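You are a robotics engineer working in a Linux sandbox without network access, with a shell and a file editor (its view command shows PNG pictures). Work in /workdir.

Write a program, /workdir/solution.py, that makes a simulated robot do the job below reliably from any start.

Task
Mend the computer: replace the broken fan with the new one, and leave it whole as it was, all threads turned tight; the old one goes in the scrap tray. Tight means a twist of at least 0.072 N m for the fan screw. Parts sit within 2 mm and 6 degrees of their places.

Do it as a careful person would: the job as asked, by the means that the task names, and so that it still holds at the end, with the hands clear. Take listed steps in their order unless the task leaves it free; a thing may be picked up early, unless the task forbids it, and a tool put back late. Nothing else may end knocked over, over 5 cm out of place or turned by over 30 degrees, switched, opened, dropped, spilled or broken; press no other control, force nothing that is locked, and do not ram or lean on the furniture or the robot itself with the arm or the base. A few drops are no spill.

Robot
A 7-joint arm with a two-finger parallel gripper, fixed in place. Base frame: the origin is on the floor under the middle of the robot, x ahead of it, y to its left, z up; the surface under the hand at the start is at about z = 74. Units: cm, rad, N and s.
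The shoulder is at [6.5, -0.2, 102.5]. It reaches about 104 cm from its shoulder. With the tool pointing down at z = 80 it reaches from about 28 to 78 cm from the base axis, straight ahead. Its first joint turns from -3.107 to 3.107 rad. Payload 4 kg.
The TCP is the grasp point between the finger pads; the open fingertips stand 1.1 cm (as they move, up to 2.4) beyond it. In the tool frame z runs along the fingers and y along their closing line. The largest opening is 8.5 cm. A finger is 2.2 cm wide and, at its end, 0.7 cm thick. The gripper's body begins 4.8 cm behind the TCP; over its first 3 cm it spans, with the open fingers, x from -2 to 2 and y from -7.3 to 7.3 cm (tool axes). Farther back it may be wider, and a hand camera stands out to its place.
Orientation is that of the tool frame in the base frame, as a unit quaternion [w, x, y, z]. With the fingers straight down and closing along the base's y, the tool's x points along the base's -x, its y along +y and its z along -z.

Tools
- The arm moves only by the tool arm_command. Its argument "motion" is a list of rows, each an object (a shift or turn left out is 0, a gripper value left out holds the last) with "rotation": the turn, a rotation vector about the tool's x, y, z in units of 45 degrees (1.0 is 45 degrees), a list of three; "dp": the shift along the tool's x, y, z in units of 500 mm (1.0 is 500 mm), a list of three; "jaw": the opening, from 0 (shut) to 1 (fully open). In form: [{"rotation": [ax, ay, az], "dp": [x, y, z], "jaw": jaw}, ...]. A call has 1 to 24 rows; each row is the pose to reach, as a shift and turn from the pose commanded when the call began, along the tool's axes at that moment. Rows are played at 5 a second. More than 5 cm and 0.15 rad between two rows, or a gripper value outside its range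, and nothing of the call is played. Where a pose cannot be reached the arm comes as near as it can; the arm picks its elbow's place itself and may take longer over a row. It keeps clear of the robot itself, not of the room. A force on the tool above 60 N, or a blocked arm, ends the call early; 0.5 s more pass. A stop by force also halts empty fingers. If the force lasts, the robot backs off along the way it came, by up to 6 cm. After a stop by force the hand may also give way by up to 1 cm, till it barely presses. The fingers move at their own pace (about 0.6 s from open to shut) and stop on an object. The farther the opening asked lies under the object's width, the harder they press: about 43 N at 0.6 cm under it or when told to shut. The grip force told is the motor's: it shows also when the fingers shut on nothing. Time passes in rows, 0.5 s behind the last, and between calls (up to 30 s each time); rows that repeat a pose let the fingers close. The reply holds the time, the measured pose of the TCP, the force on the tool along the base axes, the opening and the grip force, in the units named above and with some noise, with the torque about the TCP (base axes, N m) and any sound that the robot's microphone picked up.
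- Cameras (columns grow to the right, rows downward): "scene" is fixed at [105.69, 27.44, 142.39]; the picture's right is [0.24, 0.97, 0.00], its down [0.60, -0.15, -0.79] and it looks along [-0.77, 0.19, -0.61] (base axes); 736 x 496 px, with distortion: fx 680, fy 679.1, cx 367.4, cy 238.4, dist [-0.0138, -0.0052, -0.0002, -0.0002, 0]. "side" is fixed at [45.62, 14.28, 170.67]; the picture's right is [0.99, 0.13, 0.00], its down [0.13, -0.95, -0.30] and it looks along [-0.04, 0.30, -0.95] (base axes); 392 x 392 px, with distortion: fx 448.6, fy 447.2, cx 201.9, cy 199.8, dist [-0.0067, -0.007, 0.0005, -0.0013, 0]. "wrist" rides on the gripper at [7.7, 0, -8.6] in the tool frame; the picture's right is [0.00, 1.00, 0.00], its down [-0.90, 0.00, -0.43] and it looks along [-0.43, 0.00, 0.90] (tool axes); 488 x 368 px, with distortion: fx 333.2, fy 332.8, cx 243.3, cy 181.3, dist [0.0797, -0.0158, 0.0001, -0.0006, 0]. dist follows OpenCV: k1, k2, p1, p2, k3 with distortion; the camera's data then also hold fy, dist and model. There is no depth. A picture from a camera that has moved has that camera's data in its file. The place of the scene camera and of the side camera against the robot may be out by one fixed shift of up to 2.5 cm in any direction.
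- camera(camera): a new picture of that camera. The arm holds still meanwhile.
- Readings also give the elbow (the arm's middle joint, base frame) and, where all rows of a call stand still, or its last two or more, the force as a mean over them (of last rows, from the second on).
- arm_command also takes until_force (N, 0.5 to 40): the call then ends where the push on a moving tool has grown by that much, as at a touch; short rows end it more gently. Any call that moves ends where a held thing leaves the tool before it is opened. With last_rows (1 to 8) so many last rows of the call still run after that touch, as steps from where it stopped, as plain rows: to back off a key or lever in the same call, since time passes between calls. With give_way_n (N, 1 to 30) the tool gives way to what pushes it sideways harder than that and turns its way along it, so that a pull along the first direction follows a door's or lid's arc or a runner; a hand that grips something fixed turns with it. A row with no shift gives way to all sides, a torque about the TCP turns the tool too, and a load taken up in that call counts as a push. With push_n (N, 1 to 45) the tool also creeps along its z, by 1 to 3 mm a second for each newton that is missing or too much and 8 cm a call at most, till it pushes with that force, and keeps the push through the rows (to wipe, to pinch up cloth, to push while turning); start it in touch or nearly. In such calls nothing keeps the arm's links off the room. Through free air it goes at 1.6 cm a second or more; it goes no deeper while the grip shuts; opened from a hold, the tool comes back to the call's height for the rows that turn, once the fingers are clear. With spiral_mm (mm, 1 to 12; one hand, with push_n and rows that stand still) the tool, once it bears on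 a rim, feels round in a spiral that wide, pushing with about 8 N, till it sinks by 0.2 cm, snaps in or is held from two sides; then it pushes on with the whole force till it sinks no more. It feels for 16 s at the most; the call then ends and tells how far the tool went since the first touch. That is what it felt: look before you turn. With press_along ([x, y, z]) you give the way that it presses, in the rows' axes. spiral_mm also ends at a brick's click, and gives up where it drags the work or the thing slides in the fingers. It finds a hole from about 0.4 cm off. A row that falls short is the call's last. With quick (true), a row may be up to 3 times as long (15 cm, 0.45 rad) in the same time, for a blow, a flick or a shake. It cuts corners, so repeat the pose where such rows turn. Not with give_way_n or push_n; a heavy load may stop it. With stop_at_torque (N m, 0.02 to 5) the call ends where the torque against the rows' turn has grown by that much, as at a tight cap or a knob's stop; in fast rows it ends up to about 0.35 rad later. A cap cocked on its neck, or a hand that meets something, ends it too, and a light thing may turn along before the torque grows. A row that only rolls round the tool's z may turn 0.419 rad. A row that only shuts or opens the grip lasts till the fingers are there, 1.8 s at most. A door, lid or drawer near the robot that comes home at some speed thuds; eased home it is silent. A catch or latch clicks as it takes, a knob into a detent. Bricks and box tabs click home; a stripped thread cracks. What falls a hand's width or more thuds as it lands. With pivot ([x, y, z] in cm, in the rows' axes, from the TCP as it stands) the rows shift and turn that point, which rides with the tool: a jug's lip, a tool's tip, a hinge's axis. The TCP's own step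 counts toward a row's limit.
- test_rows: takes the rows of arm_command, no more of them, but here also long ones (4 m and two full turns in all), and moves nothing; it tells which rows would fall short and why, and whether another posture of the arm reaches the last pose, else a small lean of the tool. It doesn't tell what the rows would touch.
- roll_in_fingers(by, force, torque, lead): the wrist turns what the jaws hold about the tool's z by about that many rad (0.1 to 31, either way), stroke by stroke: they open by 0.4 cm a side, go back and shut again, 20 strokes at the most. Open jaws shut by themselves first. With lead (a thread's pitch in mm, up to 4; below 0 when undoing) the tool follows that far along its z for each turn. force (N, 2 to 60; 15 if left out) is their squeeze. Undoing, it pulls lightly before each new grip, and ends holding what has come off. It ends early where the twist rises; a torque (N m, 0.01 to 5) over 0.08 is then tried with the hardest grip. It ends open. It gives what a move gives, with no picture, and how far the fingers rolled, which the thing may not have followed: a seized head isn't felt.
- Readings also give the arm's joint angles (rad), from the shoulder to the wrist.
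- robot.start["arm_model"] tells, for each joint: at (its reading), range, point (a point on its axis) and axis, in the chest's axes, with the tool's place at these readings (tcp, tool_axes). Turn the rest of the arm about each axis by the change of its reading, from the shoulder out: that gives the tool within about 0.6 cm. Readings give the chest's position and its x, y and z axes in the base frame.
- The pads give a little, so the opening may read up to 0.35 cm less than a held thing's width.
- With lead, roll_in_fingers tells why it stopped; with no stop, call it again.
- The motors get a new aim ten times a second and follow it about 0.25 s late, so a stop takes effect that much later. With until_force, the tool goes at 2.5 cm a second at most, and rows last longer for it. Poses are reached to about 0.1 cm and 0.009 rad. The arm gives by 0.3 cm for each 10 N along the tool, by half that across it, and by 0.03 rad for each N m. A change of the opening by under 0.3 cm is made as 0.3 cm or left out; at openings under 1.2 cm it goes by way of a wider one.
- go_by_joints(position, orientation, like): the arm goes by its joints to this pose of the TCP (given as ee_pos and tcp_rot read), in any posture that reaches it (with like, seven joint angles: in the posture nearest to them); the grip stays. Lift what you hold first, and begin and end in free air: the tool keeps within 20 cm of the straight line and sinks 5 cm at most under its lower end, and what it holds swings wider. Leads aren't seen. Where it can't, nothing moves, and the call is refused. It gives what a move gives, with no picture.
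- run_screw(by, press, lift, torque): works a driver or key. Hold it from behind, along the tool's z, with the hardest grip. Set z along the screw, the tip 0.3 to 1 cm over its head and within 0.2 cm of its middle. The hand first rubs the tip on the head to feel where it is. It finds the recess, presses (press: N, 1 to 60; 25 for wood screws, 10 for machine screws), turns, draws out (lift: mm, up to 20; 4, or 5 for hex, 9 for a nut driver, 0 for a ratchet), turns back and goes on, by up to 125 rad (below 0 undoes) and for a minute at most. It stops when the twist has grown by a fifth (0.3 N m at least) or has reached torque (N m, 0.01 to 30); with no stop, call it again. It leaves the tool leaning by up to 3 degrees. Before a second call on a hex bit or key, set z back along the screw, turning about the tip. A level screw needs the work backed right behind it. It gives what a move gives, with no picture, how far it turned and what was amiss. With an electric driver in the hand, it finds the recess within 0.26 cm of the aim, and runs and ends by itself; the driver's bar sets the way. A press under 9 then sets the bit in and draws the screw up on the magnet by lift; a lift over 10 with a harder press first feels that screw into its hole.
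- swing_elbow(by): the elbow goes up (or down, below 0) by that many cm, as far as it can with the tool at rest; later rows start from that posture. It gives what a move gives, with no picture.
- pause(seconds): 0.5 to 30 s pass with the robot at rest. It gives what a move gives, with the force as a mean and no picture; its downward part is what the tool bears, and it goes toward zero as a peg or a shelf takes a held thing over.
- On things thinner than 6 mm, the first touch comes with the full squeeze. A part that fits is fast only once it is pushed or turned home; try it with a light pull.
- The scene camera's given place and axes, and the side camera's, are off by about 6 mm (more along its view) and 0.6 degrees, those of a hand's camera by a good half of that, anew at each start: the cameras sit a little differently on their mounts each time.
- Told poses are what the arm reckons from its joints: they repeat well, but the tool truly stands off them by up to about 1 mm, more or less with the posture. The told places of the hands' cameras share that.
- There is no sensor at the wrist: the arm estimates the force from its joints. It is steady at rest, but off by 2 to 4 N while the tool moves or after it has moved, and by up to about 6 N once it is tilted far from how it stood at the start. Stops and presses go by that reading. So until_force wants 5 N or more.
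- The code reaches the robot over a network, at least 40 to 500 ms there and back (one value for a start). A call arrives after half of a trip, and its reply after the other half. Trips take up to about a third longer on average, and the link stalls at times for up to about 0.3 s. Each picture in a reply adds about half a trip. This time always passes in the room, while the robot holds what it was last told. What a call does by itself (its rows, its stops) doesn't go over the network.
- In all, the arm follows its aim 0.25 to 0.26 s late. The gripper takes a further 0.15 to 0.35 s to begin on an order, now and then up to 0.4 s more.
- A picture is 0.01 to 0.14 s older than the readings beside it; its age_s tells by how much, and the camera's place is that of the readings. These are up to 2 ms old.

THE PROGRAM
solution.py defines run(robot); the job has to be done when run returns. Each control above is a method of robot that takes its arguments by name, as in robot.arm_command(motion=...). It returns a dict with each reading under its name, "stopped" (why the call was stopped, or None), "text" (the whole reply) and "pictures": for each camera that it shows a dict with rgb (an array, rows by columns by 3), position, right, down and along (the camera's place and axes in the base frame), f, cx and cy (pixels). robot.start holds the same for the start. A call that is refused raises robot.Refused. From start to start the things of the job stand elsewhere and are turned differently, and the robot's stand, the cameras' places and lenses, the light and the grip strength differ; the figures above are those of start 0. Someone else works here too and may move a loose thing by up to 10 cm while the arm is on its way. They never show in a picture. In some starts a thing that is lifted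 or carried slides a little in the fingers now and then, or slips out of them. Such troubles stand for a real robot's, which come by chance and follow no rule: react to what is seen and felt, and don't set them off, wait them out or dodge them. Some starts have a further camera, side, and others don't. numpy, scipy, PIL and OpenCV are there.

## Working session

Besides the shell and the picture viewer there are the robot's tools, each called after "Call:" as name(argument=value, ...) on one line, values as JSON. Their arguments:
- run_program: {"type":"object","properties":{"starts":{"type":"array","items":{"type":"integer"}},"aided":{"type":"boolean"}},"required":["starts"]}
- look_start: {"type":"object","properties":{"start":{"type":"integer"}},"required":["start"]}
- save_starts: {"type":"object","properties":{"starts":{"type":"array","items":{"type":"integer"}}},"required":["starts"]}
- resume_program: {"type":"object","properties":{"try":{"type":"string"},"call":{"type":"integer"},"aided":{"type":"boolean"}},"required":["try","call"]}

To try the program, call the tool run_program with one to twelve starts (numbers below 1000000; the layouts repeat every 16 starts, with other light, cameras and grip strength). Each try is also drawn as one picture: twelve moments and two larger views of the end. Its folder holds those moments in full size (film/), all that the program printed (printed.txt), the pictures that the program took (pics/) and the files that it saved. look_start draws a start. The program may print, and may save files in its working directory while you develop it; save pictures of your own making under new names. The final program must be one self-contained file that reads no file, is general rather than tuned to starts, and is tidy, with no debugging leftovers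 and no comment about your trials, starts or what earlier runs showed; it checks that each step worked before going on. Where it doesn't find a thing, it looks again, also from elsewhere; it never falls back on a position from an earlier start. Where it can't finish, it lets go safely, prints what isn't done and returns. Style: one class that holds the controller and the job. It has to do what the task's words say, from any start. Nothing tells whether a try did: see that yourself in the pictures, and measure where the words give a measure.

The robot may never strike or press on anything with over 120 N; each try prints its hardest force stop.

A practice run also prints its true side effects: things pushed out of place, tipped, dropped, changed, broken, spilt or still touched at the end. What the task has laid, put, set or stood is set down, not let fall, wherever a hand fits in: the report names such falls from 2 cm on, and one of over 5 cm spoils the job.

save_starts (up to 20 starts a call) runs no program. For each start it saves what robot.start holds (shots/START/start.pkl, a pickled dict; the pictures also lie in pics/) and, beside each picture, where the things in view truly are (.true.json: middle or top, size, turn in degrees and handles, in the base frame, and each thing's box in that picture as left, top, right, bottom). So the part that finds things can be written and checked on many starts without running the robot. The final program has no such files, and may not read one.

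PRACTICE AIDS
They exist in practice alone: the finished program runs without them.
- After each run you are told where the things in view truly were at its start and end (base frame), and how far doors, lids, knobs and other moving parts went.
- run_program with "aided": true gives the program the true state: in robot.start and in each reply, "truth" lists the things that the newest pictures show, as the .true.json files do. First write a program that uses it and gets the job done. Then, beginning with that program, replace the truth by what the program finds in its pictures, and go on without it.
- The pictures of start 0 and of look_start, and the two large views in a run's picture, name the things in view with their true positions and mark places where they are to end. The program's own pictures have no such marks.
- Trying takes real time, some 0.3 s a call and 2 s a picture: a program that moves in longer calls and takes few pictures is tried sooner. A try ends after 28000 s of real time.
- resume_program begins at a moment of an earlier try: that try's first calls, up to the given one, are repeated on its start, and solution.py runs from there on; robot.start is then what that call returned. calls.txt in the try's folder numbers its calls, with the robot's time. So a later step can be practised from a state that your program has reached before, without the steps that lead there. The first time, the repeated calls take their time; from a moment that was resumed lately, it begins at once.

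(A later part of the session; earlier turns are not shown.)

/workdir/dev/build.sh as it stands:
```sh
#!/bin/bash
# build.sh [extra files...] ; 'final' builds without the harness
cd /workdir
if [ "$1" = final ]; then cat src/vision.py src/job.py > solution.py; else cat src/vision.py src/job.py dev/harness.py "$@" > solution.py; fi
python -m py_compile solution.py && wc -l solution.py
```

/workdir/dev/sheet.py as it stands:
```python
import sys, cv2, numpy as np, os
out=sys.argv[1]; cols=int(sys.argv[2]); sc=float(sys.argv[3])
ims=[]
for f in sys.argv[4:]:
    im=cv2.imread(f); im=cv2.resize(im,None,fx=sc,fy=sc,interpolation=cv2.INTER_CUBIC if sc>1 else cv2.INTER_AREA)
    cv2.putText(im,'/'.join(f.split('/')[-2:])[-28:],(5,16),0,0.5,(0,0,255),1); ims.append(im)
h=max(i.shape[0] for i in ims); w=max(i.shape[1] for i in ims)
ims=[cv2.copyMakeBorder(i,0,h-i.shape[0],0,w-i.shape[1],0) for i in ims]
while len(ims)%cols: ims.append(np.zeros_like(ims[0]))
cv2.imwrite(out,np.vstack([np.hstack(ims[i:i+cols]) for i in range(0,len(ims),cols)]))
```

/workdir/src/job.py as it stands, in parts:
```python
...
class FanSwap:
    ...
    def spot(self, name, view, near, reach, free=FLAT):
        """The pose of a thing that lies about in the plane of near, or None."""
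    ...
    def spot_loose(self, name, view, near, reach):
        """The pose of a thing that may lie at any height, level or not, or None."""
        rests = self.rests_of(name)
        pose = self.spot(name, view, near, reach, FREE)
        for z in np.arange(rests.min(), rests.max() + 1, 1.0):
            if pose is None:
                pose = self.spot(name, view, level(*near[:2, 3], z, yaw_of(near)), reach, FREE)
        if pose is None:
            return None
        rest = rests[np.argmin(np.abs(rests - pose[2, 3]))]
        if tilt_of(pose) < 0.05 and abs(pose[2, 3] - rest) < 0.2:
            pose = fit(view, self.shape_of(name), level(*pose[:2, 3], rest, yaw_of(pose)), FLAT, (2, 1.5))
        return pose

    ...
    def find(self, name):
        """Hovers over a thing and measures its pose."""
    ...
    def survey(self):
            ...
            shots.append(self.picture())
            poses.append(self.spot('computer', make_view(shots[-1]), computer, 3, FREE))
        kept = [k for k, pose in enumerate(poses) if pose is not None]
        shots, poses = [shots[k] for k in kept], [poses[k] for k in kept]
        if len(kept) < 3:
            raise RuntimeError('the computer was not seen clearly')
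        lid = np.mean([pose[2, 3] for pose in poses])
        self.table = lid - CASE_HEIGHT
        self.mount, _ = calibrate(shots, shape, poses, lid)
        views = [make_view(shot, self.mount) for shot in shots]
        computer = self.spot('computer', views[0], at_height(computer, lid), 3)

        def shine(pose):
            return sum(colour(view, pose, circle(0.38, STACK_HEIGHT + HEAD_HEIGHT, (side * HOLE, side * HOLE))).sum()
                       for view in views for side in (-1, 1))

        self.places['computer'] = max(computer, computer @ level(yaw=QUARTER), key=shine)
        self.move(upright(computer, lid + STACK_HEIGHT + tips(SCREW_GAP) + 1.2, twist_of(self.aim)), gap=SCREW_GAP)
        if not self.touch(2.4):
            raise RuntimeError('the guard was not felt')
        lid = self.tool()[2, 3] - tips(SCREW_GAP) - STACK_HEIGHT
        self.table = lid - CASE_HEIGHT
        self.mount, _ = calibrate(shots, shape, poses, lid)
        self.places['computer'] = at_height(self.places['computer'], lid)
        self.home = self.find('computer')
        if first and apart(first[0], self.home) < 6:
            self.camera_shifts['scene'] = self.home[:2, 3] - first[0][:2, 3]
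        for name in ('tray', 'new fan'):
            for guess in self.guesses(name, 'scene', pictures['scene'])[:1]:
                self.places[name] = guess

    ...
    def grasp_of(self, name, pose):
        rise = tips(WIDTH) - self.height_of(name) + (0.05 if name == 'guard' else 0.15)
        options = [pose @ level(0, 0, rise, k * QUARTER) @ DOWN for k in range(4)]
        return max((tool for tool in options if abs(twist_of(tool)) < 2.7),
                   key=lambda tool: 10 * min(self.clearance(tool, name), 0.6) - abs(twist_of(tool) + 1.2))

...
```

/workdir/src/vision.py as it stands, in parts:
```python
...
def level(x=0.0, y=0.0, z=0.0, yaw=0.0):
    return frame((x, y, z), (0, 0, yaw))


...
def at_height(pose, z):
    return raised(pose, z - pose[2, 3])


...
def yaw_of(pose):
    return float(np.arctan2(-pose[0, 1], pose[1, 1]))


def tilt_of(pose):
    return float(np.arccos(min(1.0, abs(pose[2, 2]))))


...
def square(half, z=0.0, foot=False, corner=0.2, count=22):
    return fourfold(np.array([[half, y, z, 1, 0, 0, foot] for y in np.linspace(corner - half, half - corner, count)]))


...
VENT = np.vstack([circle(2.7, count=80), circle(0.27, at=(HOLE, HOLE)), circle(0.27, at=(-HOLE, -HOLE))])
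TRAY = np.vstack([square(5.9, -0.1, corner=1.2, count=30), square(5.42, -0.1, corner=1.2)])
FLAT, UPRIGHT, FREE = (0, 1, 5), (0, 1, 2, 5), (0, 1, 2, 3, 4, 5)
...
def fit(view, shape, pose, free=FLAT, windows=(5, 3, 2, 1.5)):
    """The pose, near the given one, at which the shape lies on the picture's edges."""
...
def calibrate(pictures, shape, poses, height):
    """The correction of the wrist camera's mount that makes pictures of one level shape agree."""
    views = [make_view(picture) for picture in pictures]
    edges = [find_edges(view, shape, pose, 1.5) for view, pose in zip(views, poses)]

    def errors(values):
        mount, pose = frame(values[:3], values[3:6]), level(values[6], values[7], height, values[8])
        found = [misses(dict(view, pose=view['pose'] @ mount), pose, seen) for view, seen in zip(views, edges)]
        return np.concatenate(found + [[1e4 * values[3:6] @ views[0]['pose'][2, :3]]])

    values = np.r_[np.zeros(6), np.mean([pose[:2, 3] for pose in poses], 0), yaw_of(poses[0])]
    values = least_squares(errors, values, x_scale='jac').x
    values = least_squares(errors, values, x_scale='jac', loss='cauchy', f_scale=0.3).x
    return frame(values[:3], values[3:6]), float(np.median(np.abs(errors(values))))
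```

```bash
cd /workdir; grep -v -E 'PIC|roll' runs/018_start2/log.txt | cut -c1-190 | sed -n '5,125p'
```

```text
  17.8   } overlook -> (40.15 37.77 78.83 y-0.1 t0.5)
  17.8   find(computer) {
  23.9     travel((40.15 37.77 87.00 y179.9 t0.0)) -> None p[40.15, 37.81, 86.97] e[ 0.    0.04 -0.03] F[0.1, -0.3, 1.6] gap8.52/0  
  23.9     spot(computer, view, (40.15 37.77 78.83 y-0.1 t0.5), 4, (0, 1, 2, 3, 4, 5)) -> (40.17 37.88 78.91 y-0.1 t0.4) sup 0.89
  23.9   } find -> (40.17 37.88 78.91 y-0.1 t0.4)
  31.2   travel((40.15 37.77 87.00 y96.1 t0.0)) -> None p[40.18, 37.77, 87.0] e[ 0.03 -0.    0.  ] F[-0.5, -1.7, 2.0] gap8.52/0  
  31.2   spot(computer, view, (40.17 37.88 78.91 y-0.1 t0.4), 3, (0, 1, 2, 3, 4, 5)) -> (40.07 37.86 78.92 y-0.0 t0.4) sup 0.88
  38.4   travel((40.15 37.77 87.00 y-178.0 t0.0)) -> None p[40.1, 37.77, 86.97] e[-0.05 -0.   -0.03] F[-0.1, -2.2, 2.2] gap8.52/0  
  38.4   spot(computer, view, (40.17 37.88 78.91 y-0.1 t0.4), 3, (0, 1, 2, 3, 4, 5)) -> (40.16 37.86 78.92 y-0.1 t0.4) sup 0.91
  45.9   travel((40.15 37.77 87.00 y-86.3 t0.0)) -> None p[40.19, 37.78, 87.04] e[0.04 0.01 0.04] F[-0.7, -1.4, 2.8] gap8.52/0  
  45.9   spot(computer, view, (40.17 37.88 78.91 y-0.1 t0.4), 3, (0, 1, 2, 3, 4, 5)) -> (40.16 37.95 78.91 y-0.0 t0.4) sup 0.90
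  53.7   travel((40.15 37.77 87.00 y-0.3 t0.0)) -> None p[40.19, 37.8, 87.01] e[0.04 0.03 0.01] F[0.0, -0.1, -0.7] gap8.52/0  
  53.7   spot(computer, view, (40.17 37.88 78.91 y-0.1 t0.4), 3, (0, 1, 2, 3, 4, 5)) -> (40.05 37.93 78.91 y-0.0 t0.5) sup 0.95
  53.7   spot(computer, view, (40.17 37.88 78.91 y-0.1 t0.4), 3) -> (40.11 37.93 78.91 y-0.1 t0.4) sup 0.86
  60.1   move((40.11 37.93 84.84 y-0.2 t0.0), gap=1.700) -> True p[40.06, 37.88, 84.84] e[-0.05 -0.05 -0.  ] F[-0.3, -1.0, 1.8] gap1.65/0  
  65.0   move((40.11 37.93 82.44 y-0.2 t0.0), step=0.100, until_force=6.000) -> False p[40.11, 37.91, 83.13] e[0. 0. 0.] F[0.2, -1.0, 4.2] gap1.68/0 stopped in row 21: the force on the tool 
  65.0   find(computer) {
  66.3       move((40.11 37.91 87.00 y-0.2 t0.0)) -> True p[40.08, 37.89, 87.0] e[-0.03 -0.02 -0.  ] F[-1.1, -0.4, 0.6] gap1.65/0  
  76.4     travel((40.11 37.93 87.00 y179.9 t0.0)) -> None p[40.07, 37.92, 86.98] e[-0.04 -0.01 -0.02] F[0.6, -1.4, 0.6] gap1.65/0  
  78.3     grip(7.400) -> None p[40.07, 37.92, 86.98] e[-0.04 -0.01 -0.02] F[0.0, -0.6, 0.6] gap7.41/0  
  78.3     spot(computer, view, (40.11 37.93 78.40 y-0.1 t0.4), 4, (0, 1, 2, 3, 4, 5)) -> (40.13 37.89 78.41 y-0.0 t0.1) sup 0.91
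  78.3   } find -> (40.13 37.89 78.40 y-0.0 t0.0)
  78.3 } survey -> None
  78.3 turn_screw(-1, -1) {
  78.3   feel_head(-1, -1) {
  78.3     find(computer) {
  78.3       spot(computer, view, (40.13 37.89 78.40 y-0.0 t0.0), 4, (0, 1, 2, 3, 4, 5)) -> (40.13 37.89 78.41 y-0.0 t0.1) sup 0.91
  78.3     } find -> (40.13 37.89 78.40 y-0.0 t0.0)
  87.8     travel((37.68 35.45 86.01 y138.2 t0.0)) -> None p[37.7, 35.43, 86.01] e[ 0.02 -0.02 -0.  ] F[-0.4, -1.1, 2.9] gap7.41/0  
  89.9     grip(0) -> None p[37.71, 35.45, 86.01] e[ 0.03  0.   -0.  ] F[0.5, -0.6, 2.7] gap0.00/19  
  97.5     move((37.68 35.45 82.81 y138.2 t0.0), step=0.100, until_force=6.000) -> False p[37.65, 35.42, 83.48] e[0. 0. 0.] F[-1.1, -0.7, 1.5] gap0.00/15 stopped in row 6: the force on the t
  98.6     move((37.68 35.45 83.88 y138.2 t0.0), step=0.300) -> True p[37.68, 35.44, 83.83] e[ 0.   -0.01 -0.05] F[0.2, -1.7, 0.8] gap0.00/19  
 100.2     grip(1.700) -> None p[37.7, 35.44, 83.84] e[ 0.02 -0.01 -0.04] F[0.2, -1.7, 0.8] gap1.68/0  
 103.4     move((37.68 35.45 82.71 y138.2 t0.0), step=0.100, until_force=6.000) -> False p[37.74, 35.5, 83.11] e[0. 0. 0.] F[-1.1, -1.7, 1.6] gap1.68/0 stopped in row 12: the force on the to
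 104.3     move((37.68 35.45 83.09 y138.2 t0.0)) -> True p[37.67, 35.4, 83.15] e[-0.01 -0.05  0.06] F[-0.9, -0.8, 0.5] gap1.68/0  
 104.3   } feel_head -> 0.389
 104.3   strokes(9, -1) {
 175.7   } strokes -> True
 175.7   feel_head(-1, -1) {
 175.7     find(computer) {
 177.6         move((37.68 35.45 87.00 y138.2 t0.0)) -> True p[37.69, 35.43, 86.97] e[ 0.01 -0.02 -0.03] F[-0.2, -0.8, 1.3] gap1.68/0  
 181.8       travel((40.13 37.89 87.00 y180.0 t0.0)) -> None p[40.16, 37.9, 86.98] e[ 0.03  0.01 -0.02] F[-0.1, 0.8, 1.5] gap1.68/0  
 183.7       grip(7.400) -> None p[40.15, 37.9, 86.99] e[ 0.02  0.01 -0.01] F[-0.2, 0.9, 1.5] gap7.44/0  
 183.7       spot(computer, view, (40.13 37.89 78.40 y-0.0 t0.0), 4, (0, 1, 2, 3, 4, 5)) -> (40.14 37.87 78.41 y0.5 t0.1) sup 0.90
 183.7     } find -> (40.14 37.86 78.40 y0.5 t0.0)
 189.3     travel((37.71 35.39 86.01 y138.1 t0.0)) -> None p[37.71, 35.48, 86.04] e[0.   0.09 0.03] F[-0.2, -1.1, 0.6] gap7.44/0  
 191.5     grip(0) -> None p[37.72, 35.38, 86.0] e[ 0.01 -0.01 -0.01] F[-0.2, -0.6, 1.0] gap0.00/17  
 198.6     move((37.71 35.39 82.81 y138.1 t0.0), step=0.100, until_force=6.000) -> False p[37.72, 35.39, 83.81] e[0. 0. 0.] F[-1.4, -0.3, 1.7] gap0.00/17 stopped in row 4: the force on the t
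 199.7     move((37.71 35.39 84.21 y138.1 t0.0), step=0.300) -> True p[37.7, 35.4, 84.16] e[-0.01  0.01 -0.05] F[-1.2, -1.0, 1.3] gap0.00/17  
 201.2     grip(1.700) -> None p[37.72, 35.41, 84.16] e[ 0.01  0.02 -0.05] F[-0.5, -0.3, 1.6] gap1.68/0  
 205.0     move((37.71 35.39 82.71 y138.1 t0.0), step=0.100, until_force=6.000) -> False p[37.77, 35.41, 83.15] e[0. 0. 0.] F[-0.7, -1.4, 2.2] gap1.68/0 stopped in row 15: the force on the t
 205.9     move((37.71 35.39 83.13 y138.1 t0.0)) -> True p[37.59, 35.39, 83.16] e[-0.12 -0.    0.03] F[-0.8, -1.5, 1.6] gap1.68/0  
 205.9   } feel_head -> 0.679
 205.9   strokes(4, -1) {
 238.2   } strokes -> True
 238.2 } turn_screw -> None
 238.2 turn_screw(1, -1) {
 238.2   feel_head(1, -1) {
 238.2     find(computer) {
 239.3         move((37.71 35.39 87.00 y138.1 t0.0)) -> True p[37.6, 35.44, 87.04] e[-0.11  0.05  0.04] F[-1.0, -0.6, 0.8] gap1.68/0  
 243.3       travel((40.14 37.86 87.00 y-179.5 t0.0)) -> None p[40.13, 37.89, 86.96] e[-0.01  0.03 -0.04] F[-1.4, -1.9, 2.0] gap1.68/0  
 245.3       grip(7.400) -> None p[40.13, 37.89, 86.98] e[-0.01  0.03 -0.02] F[-1.4, -1.9, 1.9] gap7.41/0  
 245.3       spot(computer, view, (40.14 37.86 78.40 y0.5 t0.0), 4, (0, 1, 2, 3, 4, 5)) -> (40.15 37.90 78.40 y0.4 t0.0) sup 0.92
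 245.3     } find -> (40.15 37.90 78.40 y0.4 t0.0)
 250.8     travel((42.59 40.37 86.01 y137.8 t0.0)) -> None p[42.66, 40.4, 86.01] e[ 0.07  0.03 -0.  ] F[-0.9, -0.5, 1.3] gap7.41/0  
 252.7     grip(0) -> None p[42.61, 40.42, 85.95] e[ 0.02  0.05 -0.06] F[-1.2, -0.3, 1.5] gap0.00/19  
 260.3     move((42.59 40.37 82.81 y137.8 t0.0), step=0.100, until_force=6.000) -> False p[42.6, 40.4, 83.5] e[0. 0. 0.] F[-1.1, -1.6, 2.3] gap0.00/16 stopped in row 6: the force on the tool
 261.4     move((42.59 40.37 83.90 y137.8 t0.0), step=0.300) -> True p[42.57, 40.36, 83.87] e[-0.02 -0.01 -0.03] F[-1.2, -0.4, 0.3] gap0.00/18  
 262.9     grip(1.700) -> None p[42.57, 40.36, 83.89] e[-0.02 -0.01 -0.01] F[-1.2, -0.4, 0.3] gap1.68/0  
 266.3     move((42.59 40.37 82.71 y137.8 t0.0), step=0.100, until_force=6.000) -> False p[42.59, 40.39, 83.14] e[0. 0. 0.] F[-1.7, 0.1, 1.4] gap1.71/0 stopped in row 12: the force on the to
 267.2     move((42.59 40.37 83.12 y137.8 t0.0)) -> True p[42.57, 40.33, 83.13] e[-0.02 -0.04  0.01] F[-0.7, -0.5, 1.5] gap1.68/0  
 267.2   } feel_head -> 0.379
 267.2   strokes(9, -1) {
 336.7   } strokes -> True
 336.7   feel_head(1, -1) {
 336.7     find(computer) {
 337.9         move((42.59 40.37 87.00 y137.8 t0.0)) -> True p[42.59, 40.34, 87.0] e[ 0.   -0.03 -0.  ] F[-0.9, -1.7, 0.8] gap1.68/0  
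 342.2       travel((40.15 37.90 87.00 y-179.6 t0.0)) -> None p[40.16, 37.98, 86.98] e[ 0.01  0.08 -0.02] F[-1.2, -1.1, 1.5] gap1.68/0  
 344.3       grip(7.400) -> None p[40.17, 37.97, 86.95] e[ 0.02  0.07 -0.05] F[-1.2, -1.1, 1.5] gap7.47/0  
 344.3       spot(computer, view, (40.15 37.90 78.40 y0.4 t0.0), 4, (0, 1, 2, 3, 4, 5)) -> (40.27 37.88 78.43 y-0.5 t0.4) sup 0.89
 344.3     } find -> (40.26 37.87 78.40 y-0.1 t0.0)
 350.4     travel((42.71 40.31 86.01 y137.7 t0.0)) -> None p[42.7, 40.36, 86.01] e[-0.01  0.05 -0.  ] F[-1.9, -0.8, 1.1] gap7.47/0  
 352.3     grip(0) -> None p[42.71, 40.35, 86.01] e[-0.    0.04 -0.  ] F[-1.9, -0.8, 1.1] gap0.00/20  
 359.6     move((42.71 40.31 82.81 y137.7 t0.0), step=0.100, until_force=6.000) -> False p[42.67, 40.35, 83.8] e[0. 0. 0.] F[-0.8, -1.3, 2.1] gap0.00/16 stopped in row 5: the force on the to
 360.8     move((42.71 40.31 84.20 y137.7 t0.0), step=0.300) -> True p[42.79, 40.27, 84.15] e[ 0.08 -0.04 -0.05] F[-2.2, 0.0, 0.8] gap0.00/19  
 362.3     grip(1.700) -> None p[42.78, 40.27, 84.15] e[ 0.07 -0.04 -0.05] F[-2.2, 0.0, 0.7] gap1.68/0  
 366.3     move((42.71 40.31 82.71 y137.7 t0.0), step=0.100, until_force=6.000) -> False p[42.76, 40.3, 83.13] e[0. 0. 0.] F[-1.3, -0.4, 1.2] gap1.71/0 stopped in row 15: the force on the to
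 367.2     move((42.71 40.31 83.11 y137.7 t0.0)) -> True p[42.75, 40.29, 83.14] e[ 0.04 -0.02  0.03] F[-1.3, -1.2, 0.3] gap1.68/0  
 367.2   } feel_head -> 0.689
 367.2   strokes(4, -1) {
 398.1   } strokes -> True
 398.1 } turn_screw -> None
 398.1 find(tray) {
 399.2     move((42.71 40.31 87.00 y137.7 t0.0)) -> True p[42.66, 40.26, 87.01] e[-0.05 -0.05  0.01] F[-1.4, -0.7, 0.8] gap1.68/0  
 403.6   travel((15.33 39.09 87.00 y175.4 t0.0)) -> None p[15.33, 39.17, 87.01] e[-0.    0.08  0.01] F[-0.3, -0.2, 1.4] gap1.68/0  
 405.5   grip(7.400) -> None p[15.33, 39.16, 86.97] e[-0.    0.07 -0.03] F[0.9, -0.2, 1.4] gap7.44/0  
 405.5   spot(tray, view, (15.33 39.09 76.20 y85.4 t0.0), 4, (0, 1, 2, 3, 4, 5)) -> (14.34 39.81 75.84 y85.0 t1.9) sup 0.69
 405.5 } find -> (14.34 39.81 75.84 y85.0 t1.9)
 405.5 scrap(stack) {
 405.5   find(stack) {
 409.1     travel((40.26 37.87 87.00 y179.9 t0.0)) -> None p[40.24, 37.87, 86.93] e[-0.02  0.   -0.07] F[-1.0, 0.4, 1.2] gap7.44/0  
 409.1     spot(stack, view, (40.26 37.87 80.70 y-0.1 t0.0), 4, (0, 1, 2, 3, 4, 5)) -> (40.26 37.89 80.73 y-0.3 t0.1) sup 0.90
 409.1   } find -> (40.24 37.88 80.70 y-0.3 t0.0)
 409.1     spot(tray, view, (14.34 39.81 75.84 y85.0 t1.9), 4) -> None
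 409.1   in_tray((40.24 37.88 80.70 y-0.3 t0.0)) -> False
 409.1   take(stack) {
 409.1     grasp_of(stack, (40.24 37.88 80.70 y-0.3 t0.0)) -> (40.24 37.88 80.44 y179.7 t0.0)
 411.4     move((40.24 37.88 83.94 y179.7 t0.0), gap=7.400) -> True p[40.25, 37.9, 83.88] e[ 0.01  0.02 -0.06] F[-1.3, -0.2, 1.6] gap7.44/0  
 411.4     spot(stack, view, (40.24 37.88 80.70 y-0.3 t0.0), 0.300, (0, 1, 2, 3, 4, 5)) -> (40.26 37.85 80.75 y-0.3 t0.1) sup 0.86
 414.6     move((40.24 37.88 80.44 y179.7 t0.0), step=0.400, until_force=8) -> True p[40.22, 37.87, 80.36] e[-0.02 -0.01 -0.08] F[-2.1, -1.2, 0.3] gap7.44/0  
 416.9     grip(0) -> None p[40.22, 37.87, 80.41] e[-0.02 -0.01 -0.03] F[-1.7, -1.5, 0.8] gap6.00/25  
 416.9   } take -> True
 416.9   put(tray, 0.500, 1.571) {
 418.6     move((40.24 37.88 83.84 y179.7 t0.0), step=0.800) -> True p[40.23, 37.93, 83.85] e[-0.01  0.05  0.01] F[0.2, -0.1, -1.5] gap6.00/25  
 421.9     move((14.33 39.81 83.84 y175.0 t1.9)) -> True p[14.31, 39.8, 83.81] e[-0.02 -0.01 -0.03] F[-0.9, 0.4, -0.3] gap6.00/25  
 421.9     spot(stack, view, (14.32 39.80 84.08 y-5.0 t2.0), 1.500, (0, 1, 2, 3, 4, 5)) -> (14.43 39.89 84.17 y-5.6 t2.5) sup 0.63
 421.9     spot(tray, view, (14.34 39.81 75.84 y85.0 t1.9), 12) -> (14.38 39.78 75.84 y85.6 t1.9) sup 0.65
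 426.1     move((14.29 39.70 78.72 y176.1 t1.2), step=0.800) -> True p[14.31, 39.72, 78.62] e[ 0.02  0.02 -0.1 ] F[-1.0, -0.4, 1.2] gap6.00/25  
 430.6     move((14.29 39.70 75.61 y176.1 t1.2), step=0.150, until_force=7) -> False p[14.3, 39.74, 76.44] e[0. 0. 0.] F[-0.9, -1.2, 1.3] gap6.00/25 stopped in row 19: the force on the tool 
 430.6     spot(stack, view, (14.42 39.83 76.80 y-4.8 t1.5), 1.500, (0, 1, 2, 3, 4, 5)) -> (14.37 39.83 76.78 y-4.6 t1.3) sup 0.66
 433.6     move((14.30 39.74 79.46 y175.8 t1.0), step=0.500) -> True p[14.32, 39.73, 79.5] e[ 0.02 -0.01  0.04] F[0.1, -1.0, -0.1] gap6.00/25  
```

```bash
cd /workdir; ls runs/018_start2/pics | grep png | tail -22 | tr '\n' ' '; grep PIC runs/018_start2/log.txt | sed -n '14,18p' | cut -c1-260; f=($(ls runs/018_start2/pics/*wrist.png)); n=${#f[@]}; python dev/sheet.py tmp/a.png 2 1.8 ${f[12]} ${f[14]} ${f[15]} ${f[16]}
```

```text
070_wrist.png 095_wrist.png 131_wrist.png 154_wrist.png 156_wrist.png 158_wrist.png 163_wrist.png 167_wrist.png 169_wrist.png 172_wrist.png 174_wrist.png 178_wrist.png 180_wrist.png 183_wrist.png 185_wrist.png 188_wrist.png 191_wrist.png 194_wrist.png 196_wrist.png 199_wrist.png 201_wrist.png 205_wrist.png            PIC wrist new[27.7, 36.4, 74.7] y-85.0 t0; guard[40.1, 37.9, 80.3] y0.0 t0; screw[37.7, 35.5, 79.9] y-119.0 t0; screw[42.7, 40.4, 79.9] y155.0 t0; bro[40.2, 37.9, 79.1] y0.0 t0; compu[40.2, 37.9, 77.2] y0.0 t0;
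           PIC wrist new[27.7, 36.4, 74.7] y-85.0 t0; guard[14.3, 39.9, 83.7] y-5.0 t2; screw[11.6, 37.7, 83.1] y-124.0 t2; screw[17.0, 42.1, 82.9] y150.0 t2; bro[14.2, 39.9, 82.6] y-5.0 t2; compu[40.2, 37.9, 77.2] y0.0 t0;
           PIC wrist new[27.7, 36.4, 74.7] y-85.0 t0; guard[14.2, 39.8, 76.3] y-4.0 t1; screw[11.6, 37.5, 75.9] y-123.0 t0; screw[16.8, 42.0, 75.9] y151.0 t0; bro[14.2, 39.8, 75.2] y-4.0 t1; compu[40.2, 37.9, 77.2] y0.0 t0;
           PIC wrist new[27.7, 36.4, 74.7] y-85.0 t0; guard[14.2, 39.8, 79.4] y-4.0 t1; screw[11.6, 37.5, 78.7] y-123.0 t1; screw[16.9, 42.0, 78.6] y151.0 t1; bro[14.2, 39.8, 78.2] y-4.0 t1; compu[40.2, 37.9, 77.2] y0.0 t0;
           PIC wrist new[27.7, 36.4, 74.7] y-85.0 t0; guard[14.3, 39.9, 76.4] y-5.0 t1; screw[11.5, 37.6, 75.9] y-123.0 t0; screw[16.8, 42.1, 75.9] y151.0 t0; bro[14.2, 39.9, 75.2] y-4.0 t1; compu[40.2, 37.9, 77.2] y0.0 t0;
```

View /workdir/tmp/a.png

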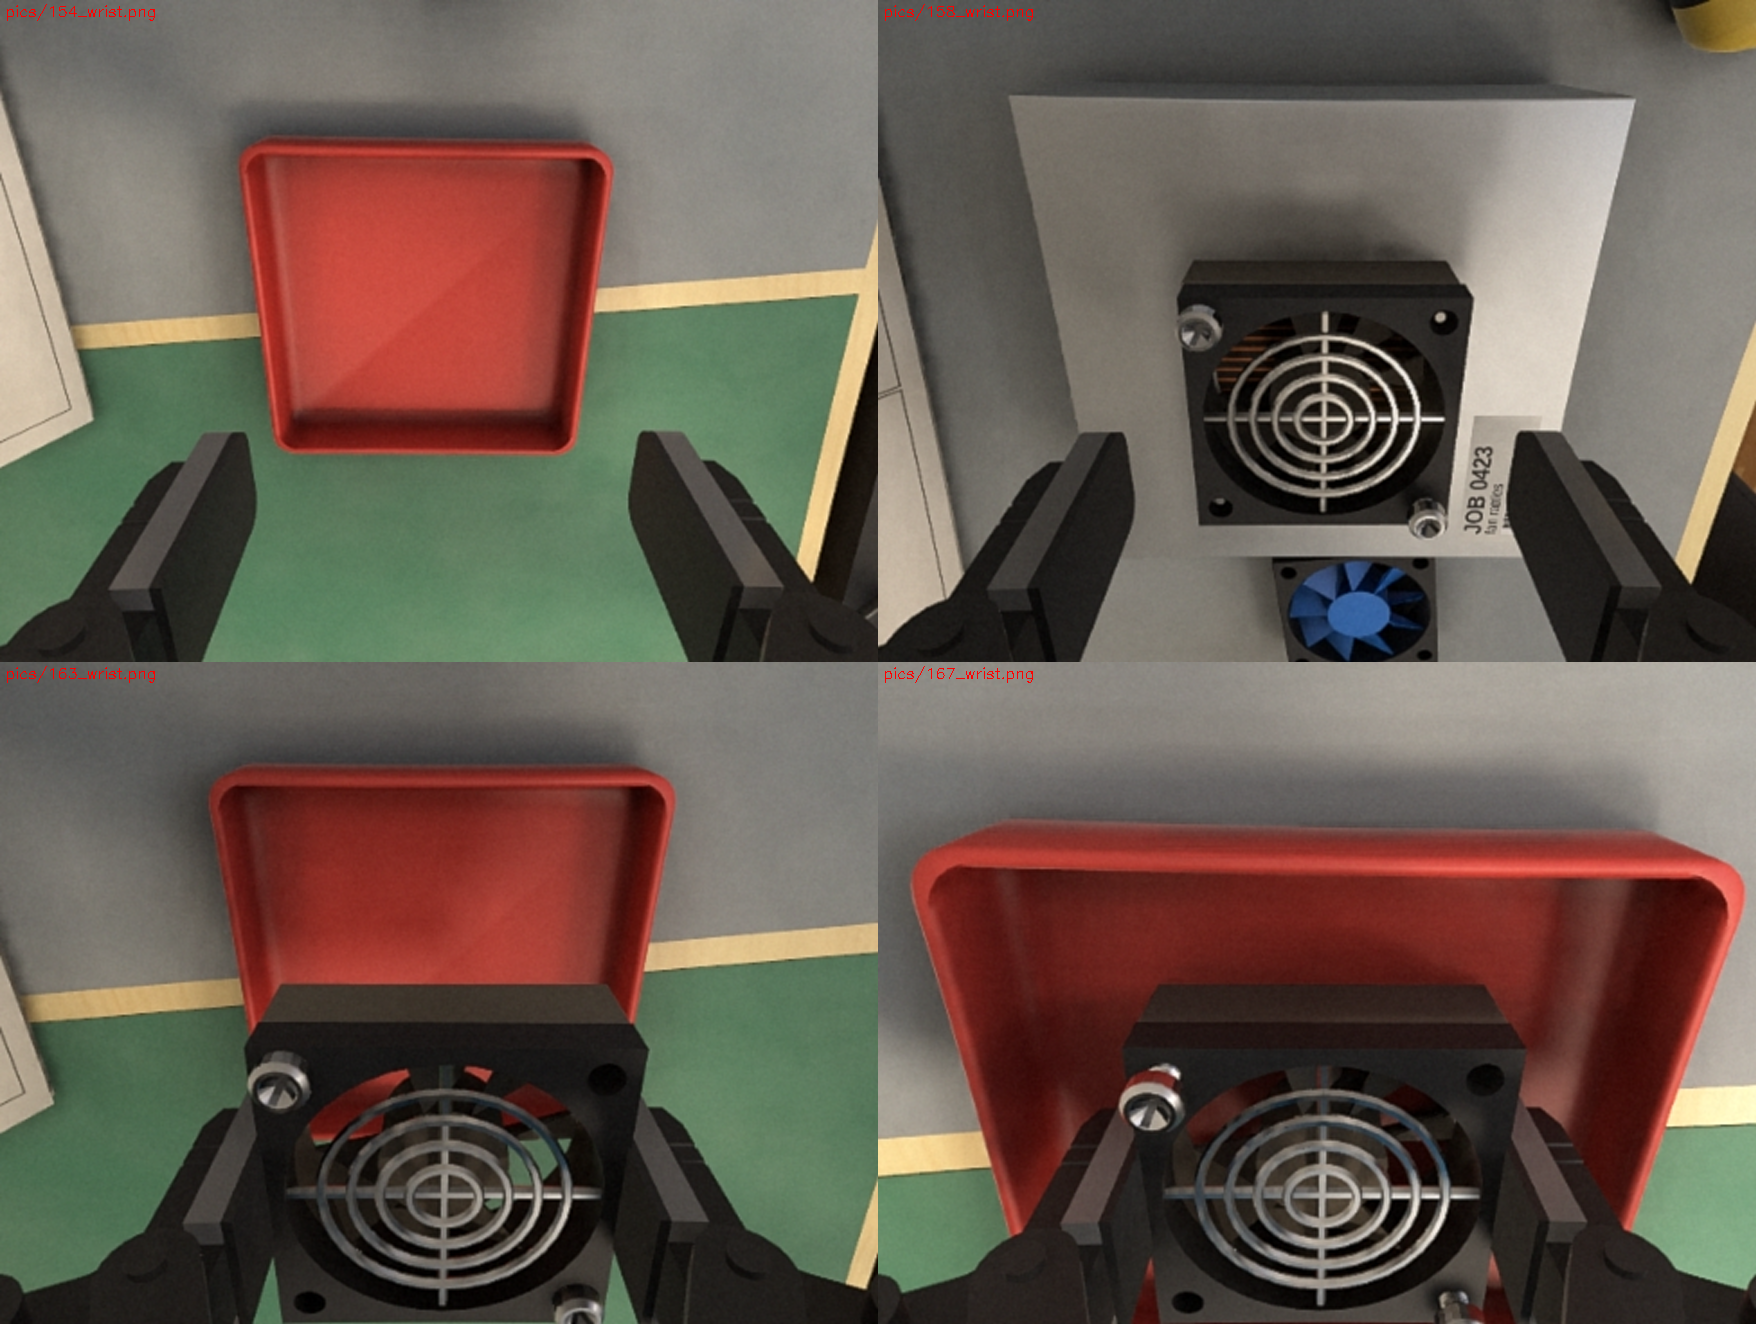

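```bash
cd /workdir; python - <<'E'
s=open('src/job.py').read()
s=s.replace("""        if tilt_of(pose) < 0.05 and abs(pose[2, 3] - rest) < 0.2:
""","""        if self.home is not None and (len(rests) == 1 or tilt_of(pose) < 0.05 and abs(pose[2, 3] - rest) < 0.2):
""")
s=s.replace("""        self.places['computer'] = at_height(self.places['computer'], lid)
        self.home = self.find('computer')
""","""        self.home = self.places['computer'] = level(*computer[:2, 3], lid, yaw_of(self.places['computer']))
""")
s=s.replace("computer = self.spot('computer', views[0], at_height(computer, lid), 3)","computer = fit(views[0], shape, level(*computer[:2, 3], lid, yaw_of(computer)), FLAT, (12, 8, 5, 3, 2, 1.5))")
s=s.replace("(0.05 if name == 'guard' else 0.15)","(0.05 if name == 'guard' else 0.2)")
s=s.replace("        self.mount, _ = calibrate(shots, shape, poses, lid)\n        views","        self.mount, computer = calibrate(shots, shape, poses, lid)\n        views")
s=s.replace("        computer = fit(views[0], shape, level(*computer[:2, 3], lid, yaw_of(computer)), FLAT, (12, 8, 5, 3, 2, 1.5))\n","")
open('src/job.py','w').write(s)
s=open('src/vision.py').read()
s=s.replace("square(5.9, -0.1, corner=1.2, count=30), square(5.42, -0.1, corner=1.2)","square(5.77, -0.22, corner=1.2, count=30), square(5.28, -0.22, corner=1.2)")
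s=s.replace("float(np.median(np.abs(errors(values))))","level(values[6], values[7], height, values[8])")
open('src/vision.py','w').write(s)
E
dev/build.sh
```

```text
843 solution.py
```

Call:
run_program(starts=[2,0], aided=true)

```text
start 2: the program crashed; ended at 265 s after 75 calls; force stops 0; side effects: mc guard is still touched; picture: runs/019_start2/film.png
truly, at the start (base frame, cm): new fan middle [27.7, 36.4, 74.7], turned -85.0 degrees; finger guard middle [40.0, 37.9, 80.3], turned 0.0 degrees; fan screw middle [37.6, 35.4, 79.5], turned 0.0 degrees; fan screw middle [42.5, 40.3, 79.5], turned 0.0 degrees; broken fan middle [40.0, 37.9, 79.1], turned 0.0 degrees; scrap tray top [14.2, 39.8, 74.4], turned 175.0 degrees; mini computer middle [40.0, 37.9, 77.2], turned 0.0 degrees; leaflet middle [32.0, 60.9, 87.3], turned -5.0 degrees; scrap tray middle [14.2, 39.8, 75.1], turned 175.0 degrees; yellow cross screwdriver middle [56.5, 32.5, 75.5], turned 31.0 degrees
truly, at the end (base frame, cm): new fan middle [27.7, 36.4, 74.7], turned -85.0 degrees; finger guard middle [40.0, 38.0, 80.3], turned 0.0 degrees; fan screw middle [37.6, 35.6, 79.9], turned -137.0 degrees; fan screw middle [42.5, 40.4, 79.5], turned 0.0 degrees; broken fan middle [40.0, 38.0, 79.1], turned 0.0 degrees; scrap tray top [14.2, 39.8, 74.4], turned 175.0 degrees; mini computer middle [40.0, 38.0, 77.2], turned 0.0 degrees; yellow cross screwdriver middle [56.5, 32.5, 75.5], turned 31.0 degrees; leaflet middle [32.0, 60.9, 87.3], turned -5.0 degrees; scrap tray middle [14.2, 39.8, 75.1], turned 175.0 degrees
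Traceback (most recent call last):
  File "solution.py", line 803, in run
    FanSwap(robot).mend()
    ~~~~~~~~~~~~~~~~~~~^^
  File "solution.py", line 787, in mend
    self.turn_screw(side, -1)
    ~~~~~~~~~~~~~~~^^^^^^^^^^
  File "solution.py", line 824, in g
    try: r = f(self, *a, **k)
             ~^^^^^^^^^^^^^^^
  File "solution.py", line 621, in turn_screw
    height = self.feel_head(side, way)
  File "solution.py", line 824, in g
    try: r = f(self, *a, **k)
             ~^^^^^^^^^^^^^^^
  File "solution.py", line 602, in feel_head
    raise RuntimeError('the guard was not felt')
RuntimeError: the guard was not felt

start 0: the program crashed; ended at 191 s after 55 calls; force stops 0; side effects: mc guard is still touched; picture: runs/019_start0/film.png
truly, at the start (base frame, cm): new fan middle [31.6, 34.4, 74.7], turned -76.0 degrees; finger guard middle [55.0, 42.9, 80.3], turned 0.0 degrees; fan screw middle [52.6, 40.4, 79.5], turned 0.0 degrees; fan screw middle [57.5, 45.3, 79.5], turned 0.0 degrees; broken fan middle [55.0, 42.9, 79.1], turned 0.0 degrees; scrap tray top [37.5, 57.7, 74.4], turned -18.0 degrees; scrap tray middle [37.5, 57.7, 75.1], turned -18.0 degrees; mini computer middle [55.0, 42.9, 77.2], turned 0.0 degrees
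truly, at the end (base frame, cm): new fan middle [31.6, 34.4, 74.7], turned -76.0 degrees; finger guard middle [55.0, 42.8, 80.3], turned 0.0 degrees; fan screw middle [52.5, 40.3, 79.9], turned -179.0 degrees; fan screw middle [57.4, 45.2, 79.5], turned 1.0 degrees; broken fan middle [55.0, 42.8, 79.1], turned 0.0 degrees; scrap tray top [37.5, 57.7, 74.4], turned -18.0 degrees; mini computer middle [55.0, 42.8, 77.2], turned 0.0 degrees; yellow cross screwdriver middle [74.0, 37.5, 75.5], turned 34.0 degrees; scrap tray middle [37.5, 57.7, 75.1], turned -18.0 degrees; leaflet middle [48.2, 79.1, 87.3], turned 2.0 degrees
Traceback (most recent call last):
  File "solution.py", line 803, in run
    FanSwap(robot).mend()
    ~~~~~~~~~~~~~~~~~~~^^
  File "solution.py", line 787, in mend
    self.turn_screw(side, -1)
    ~~~~~~~~~~~~~~~^^^^^^^^^^
  File "solution.py", line 824, in g
    try: r = f(self, *a, **k)
             ~^^^^^^^^^^^^^^^
  File "solution.py", line 621, in turn_screw
    height = self.feel_head(side, way)
  File "solution.py", line 824, in g
    try: r = f(self, *a, **k)
             ~^^^^^^^^^^^^^^^
  File "solution.py", line 602, in feel_head
    raise RuntimeError('the guard was not felt')
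RuntimeError: the guard was not felt
```

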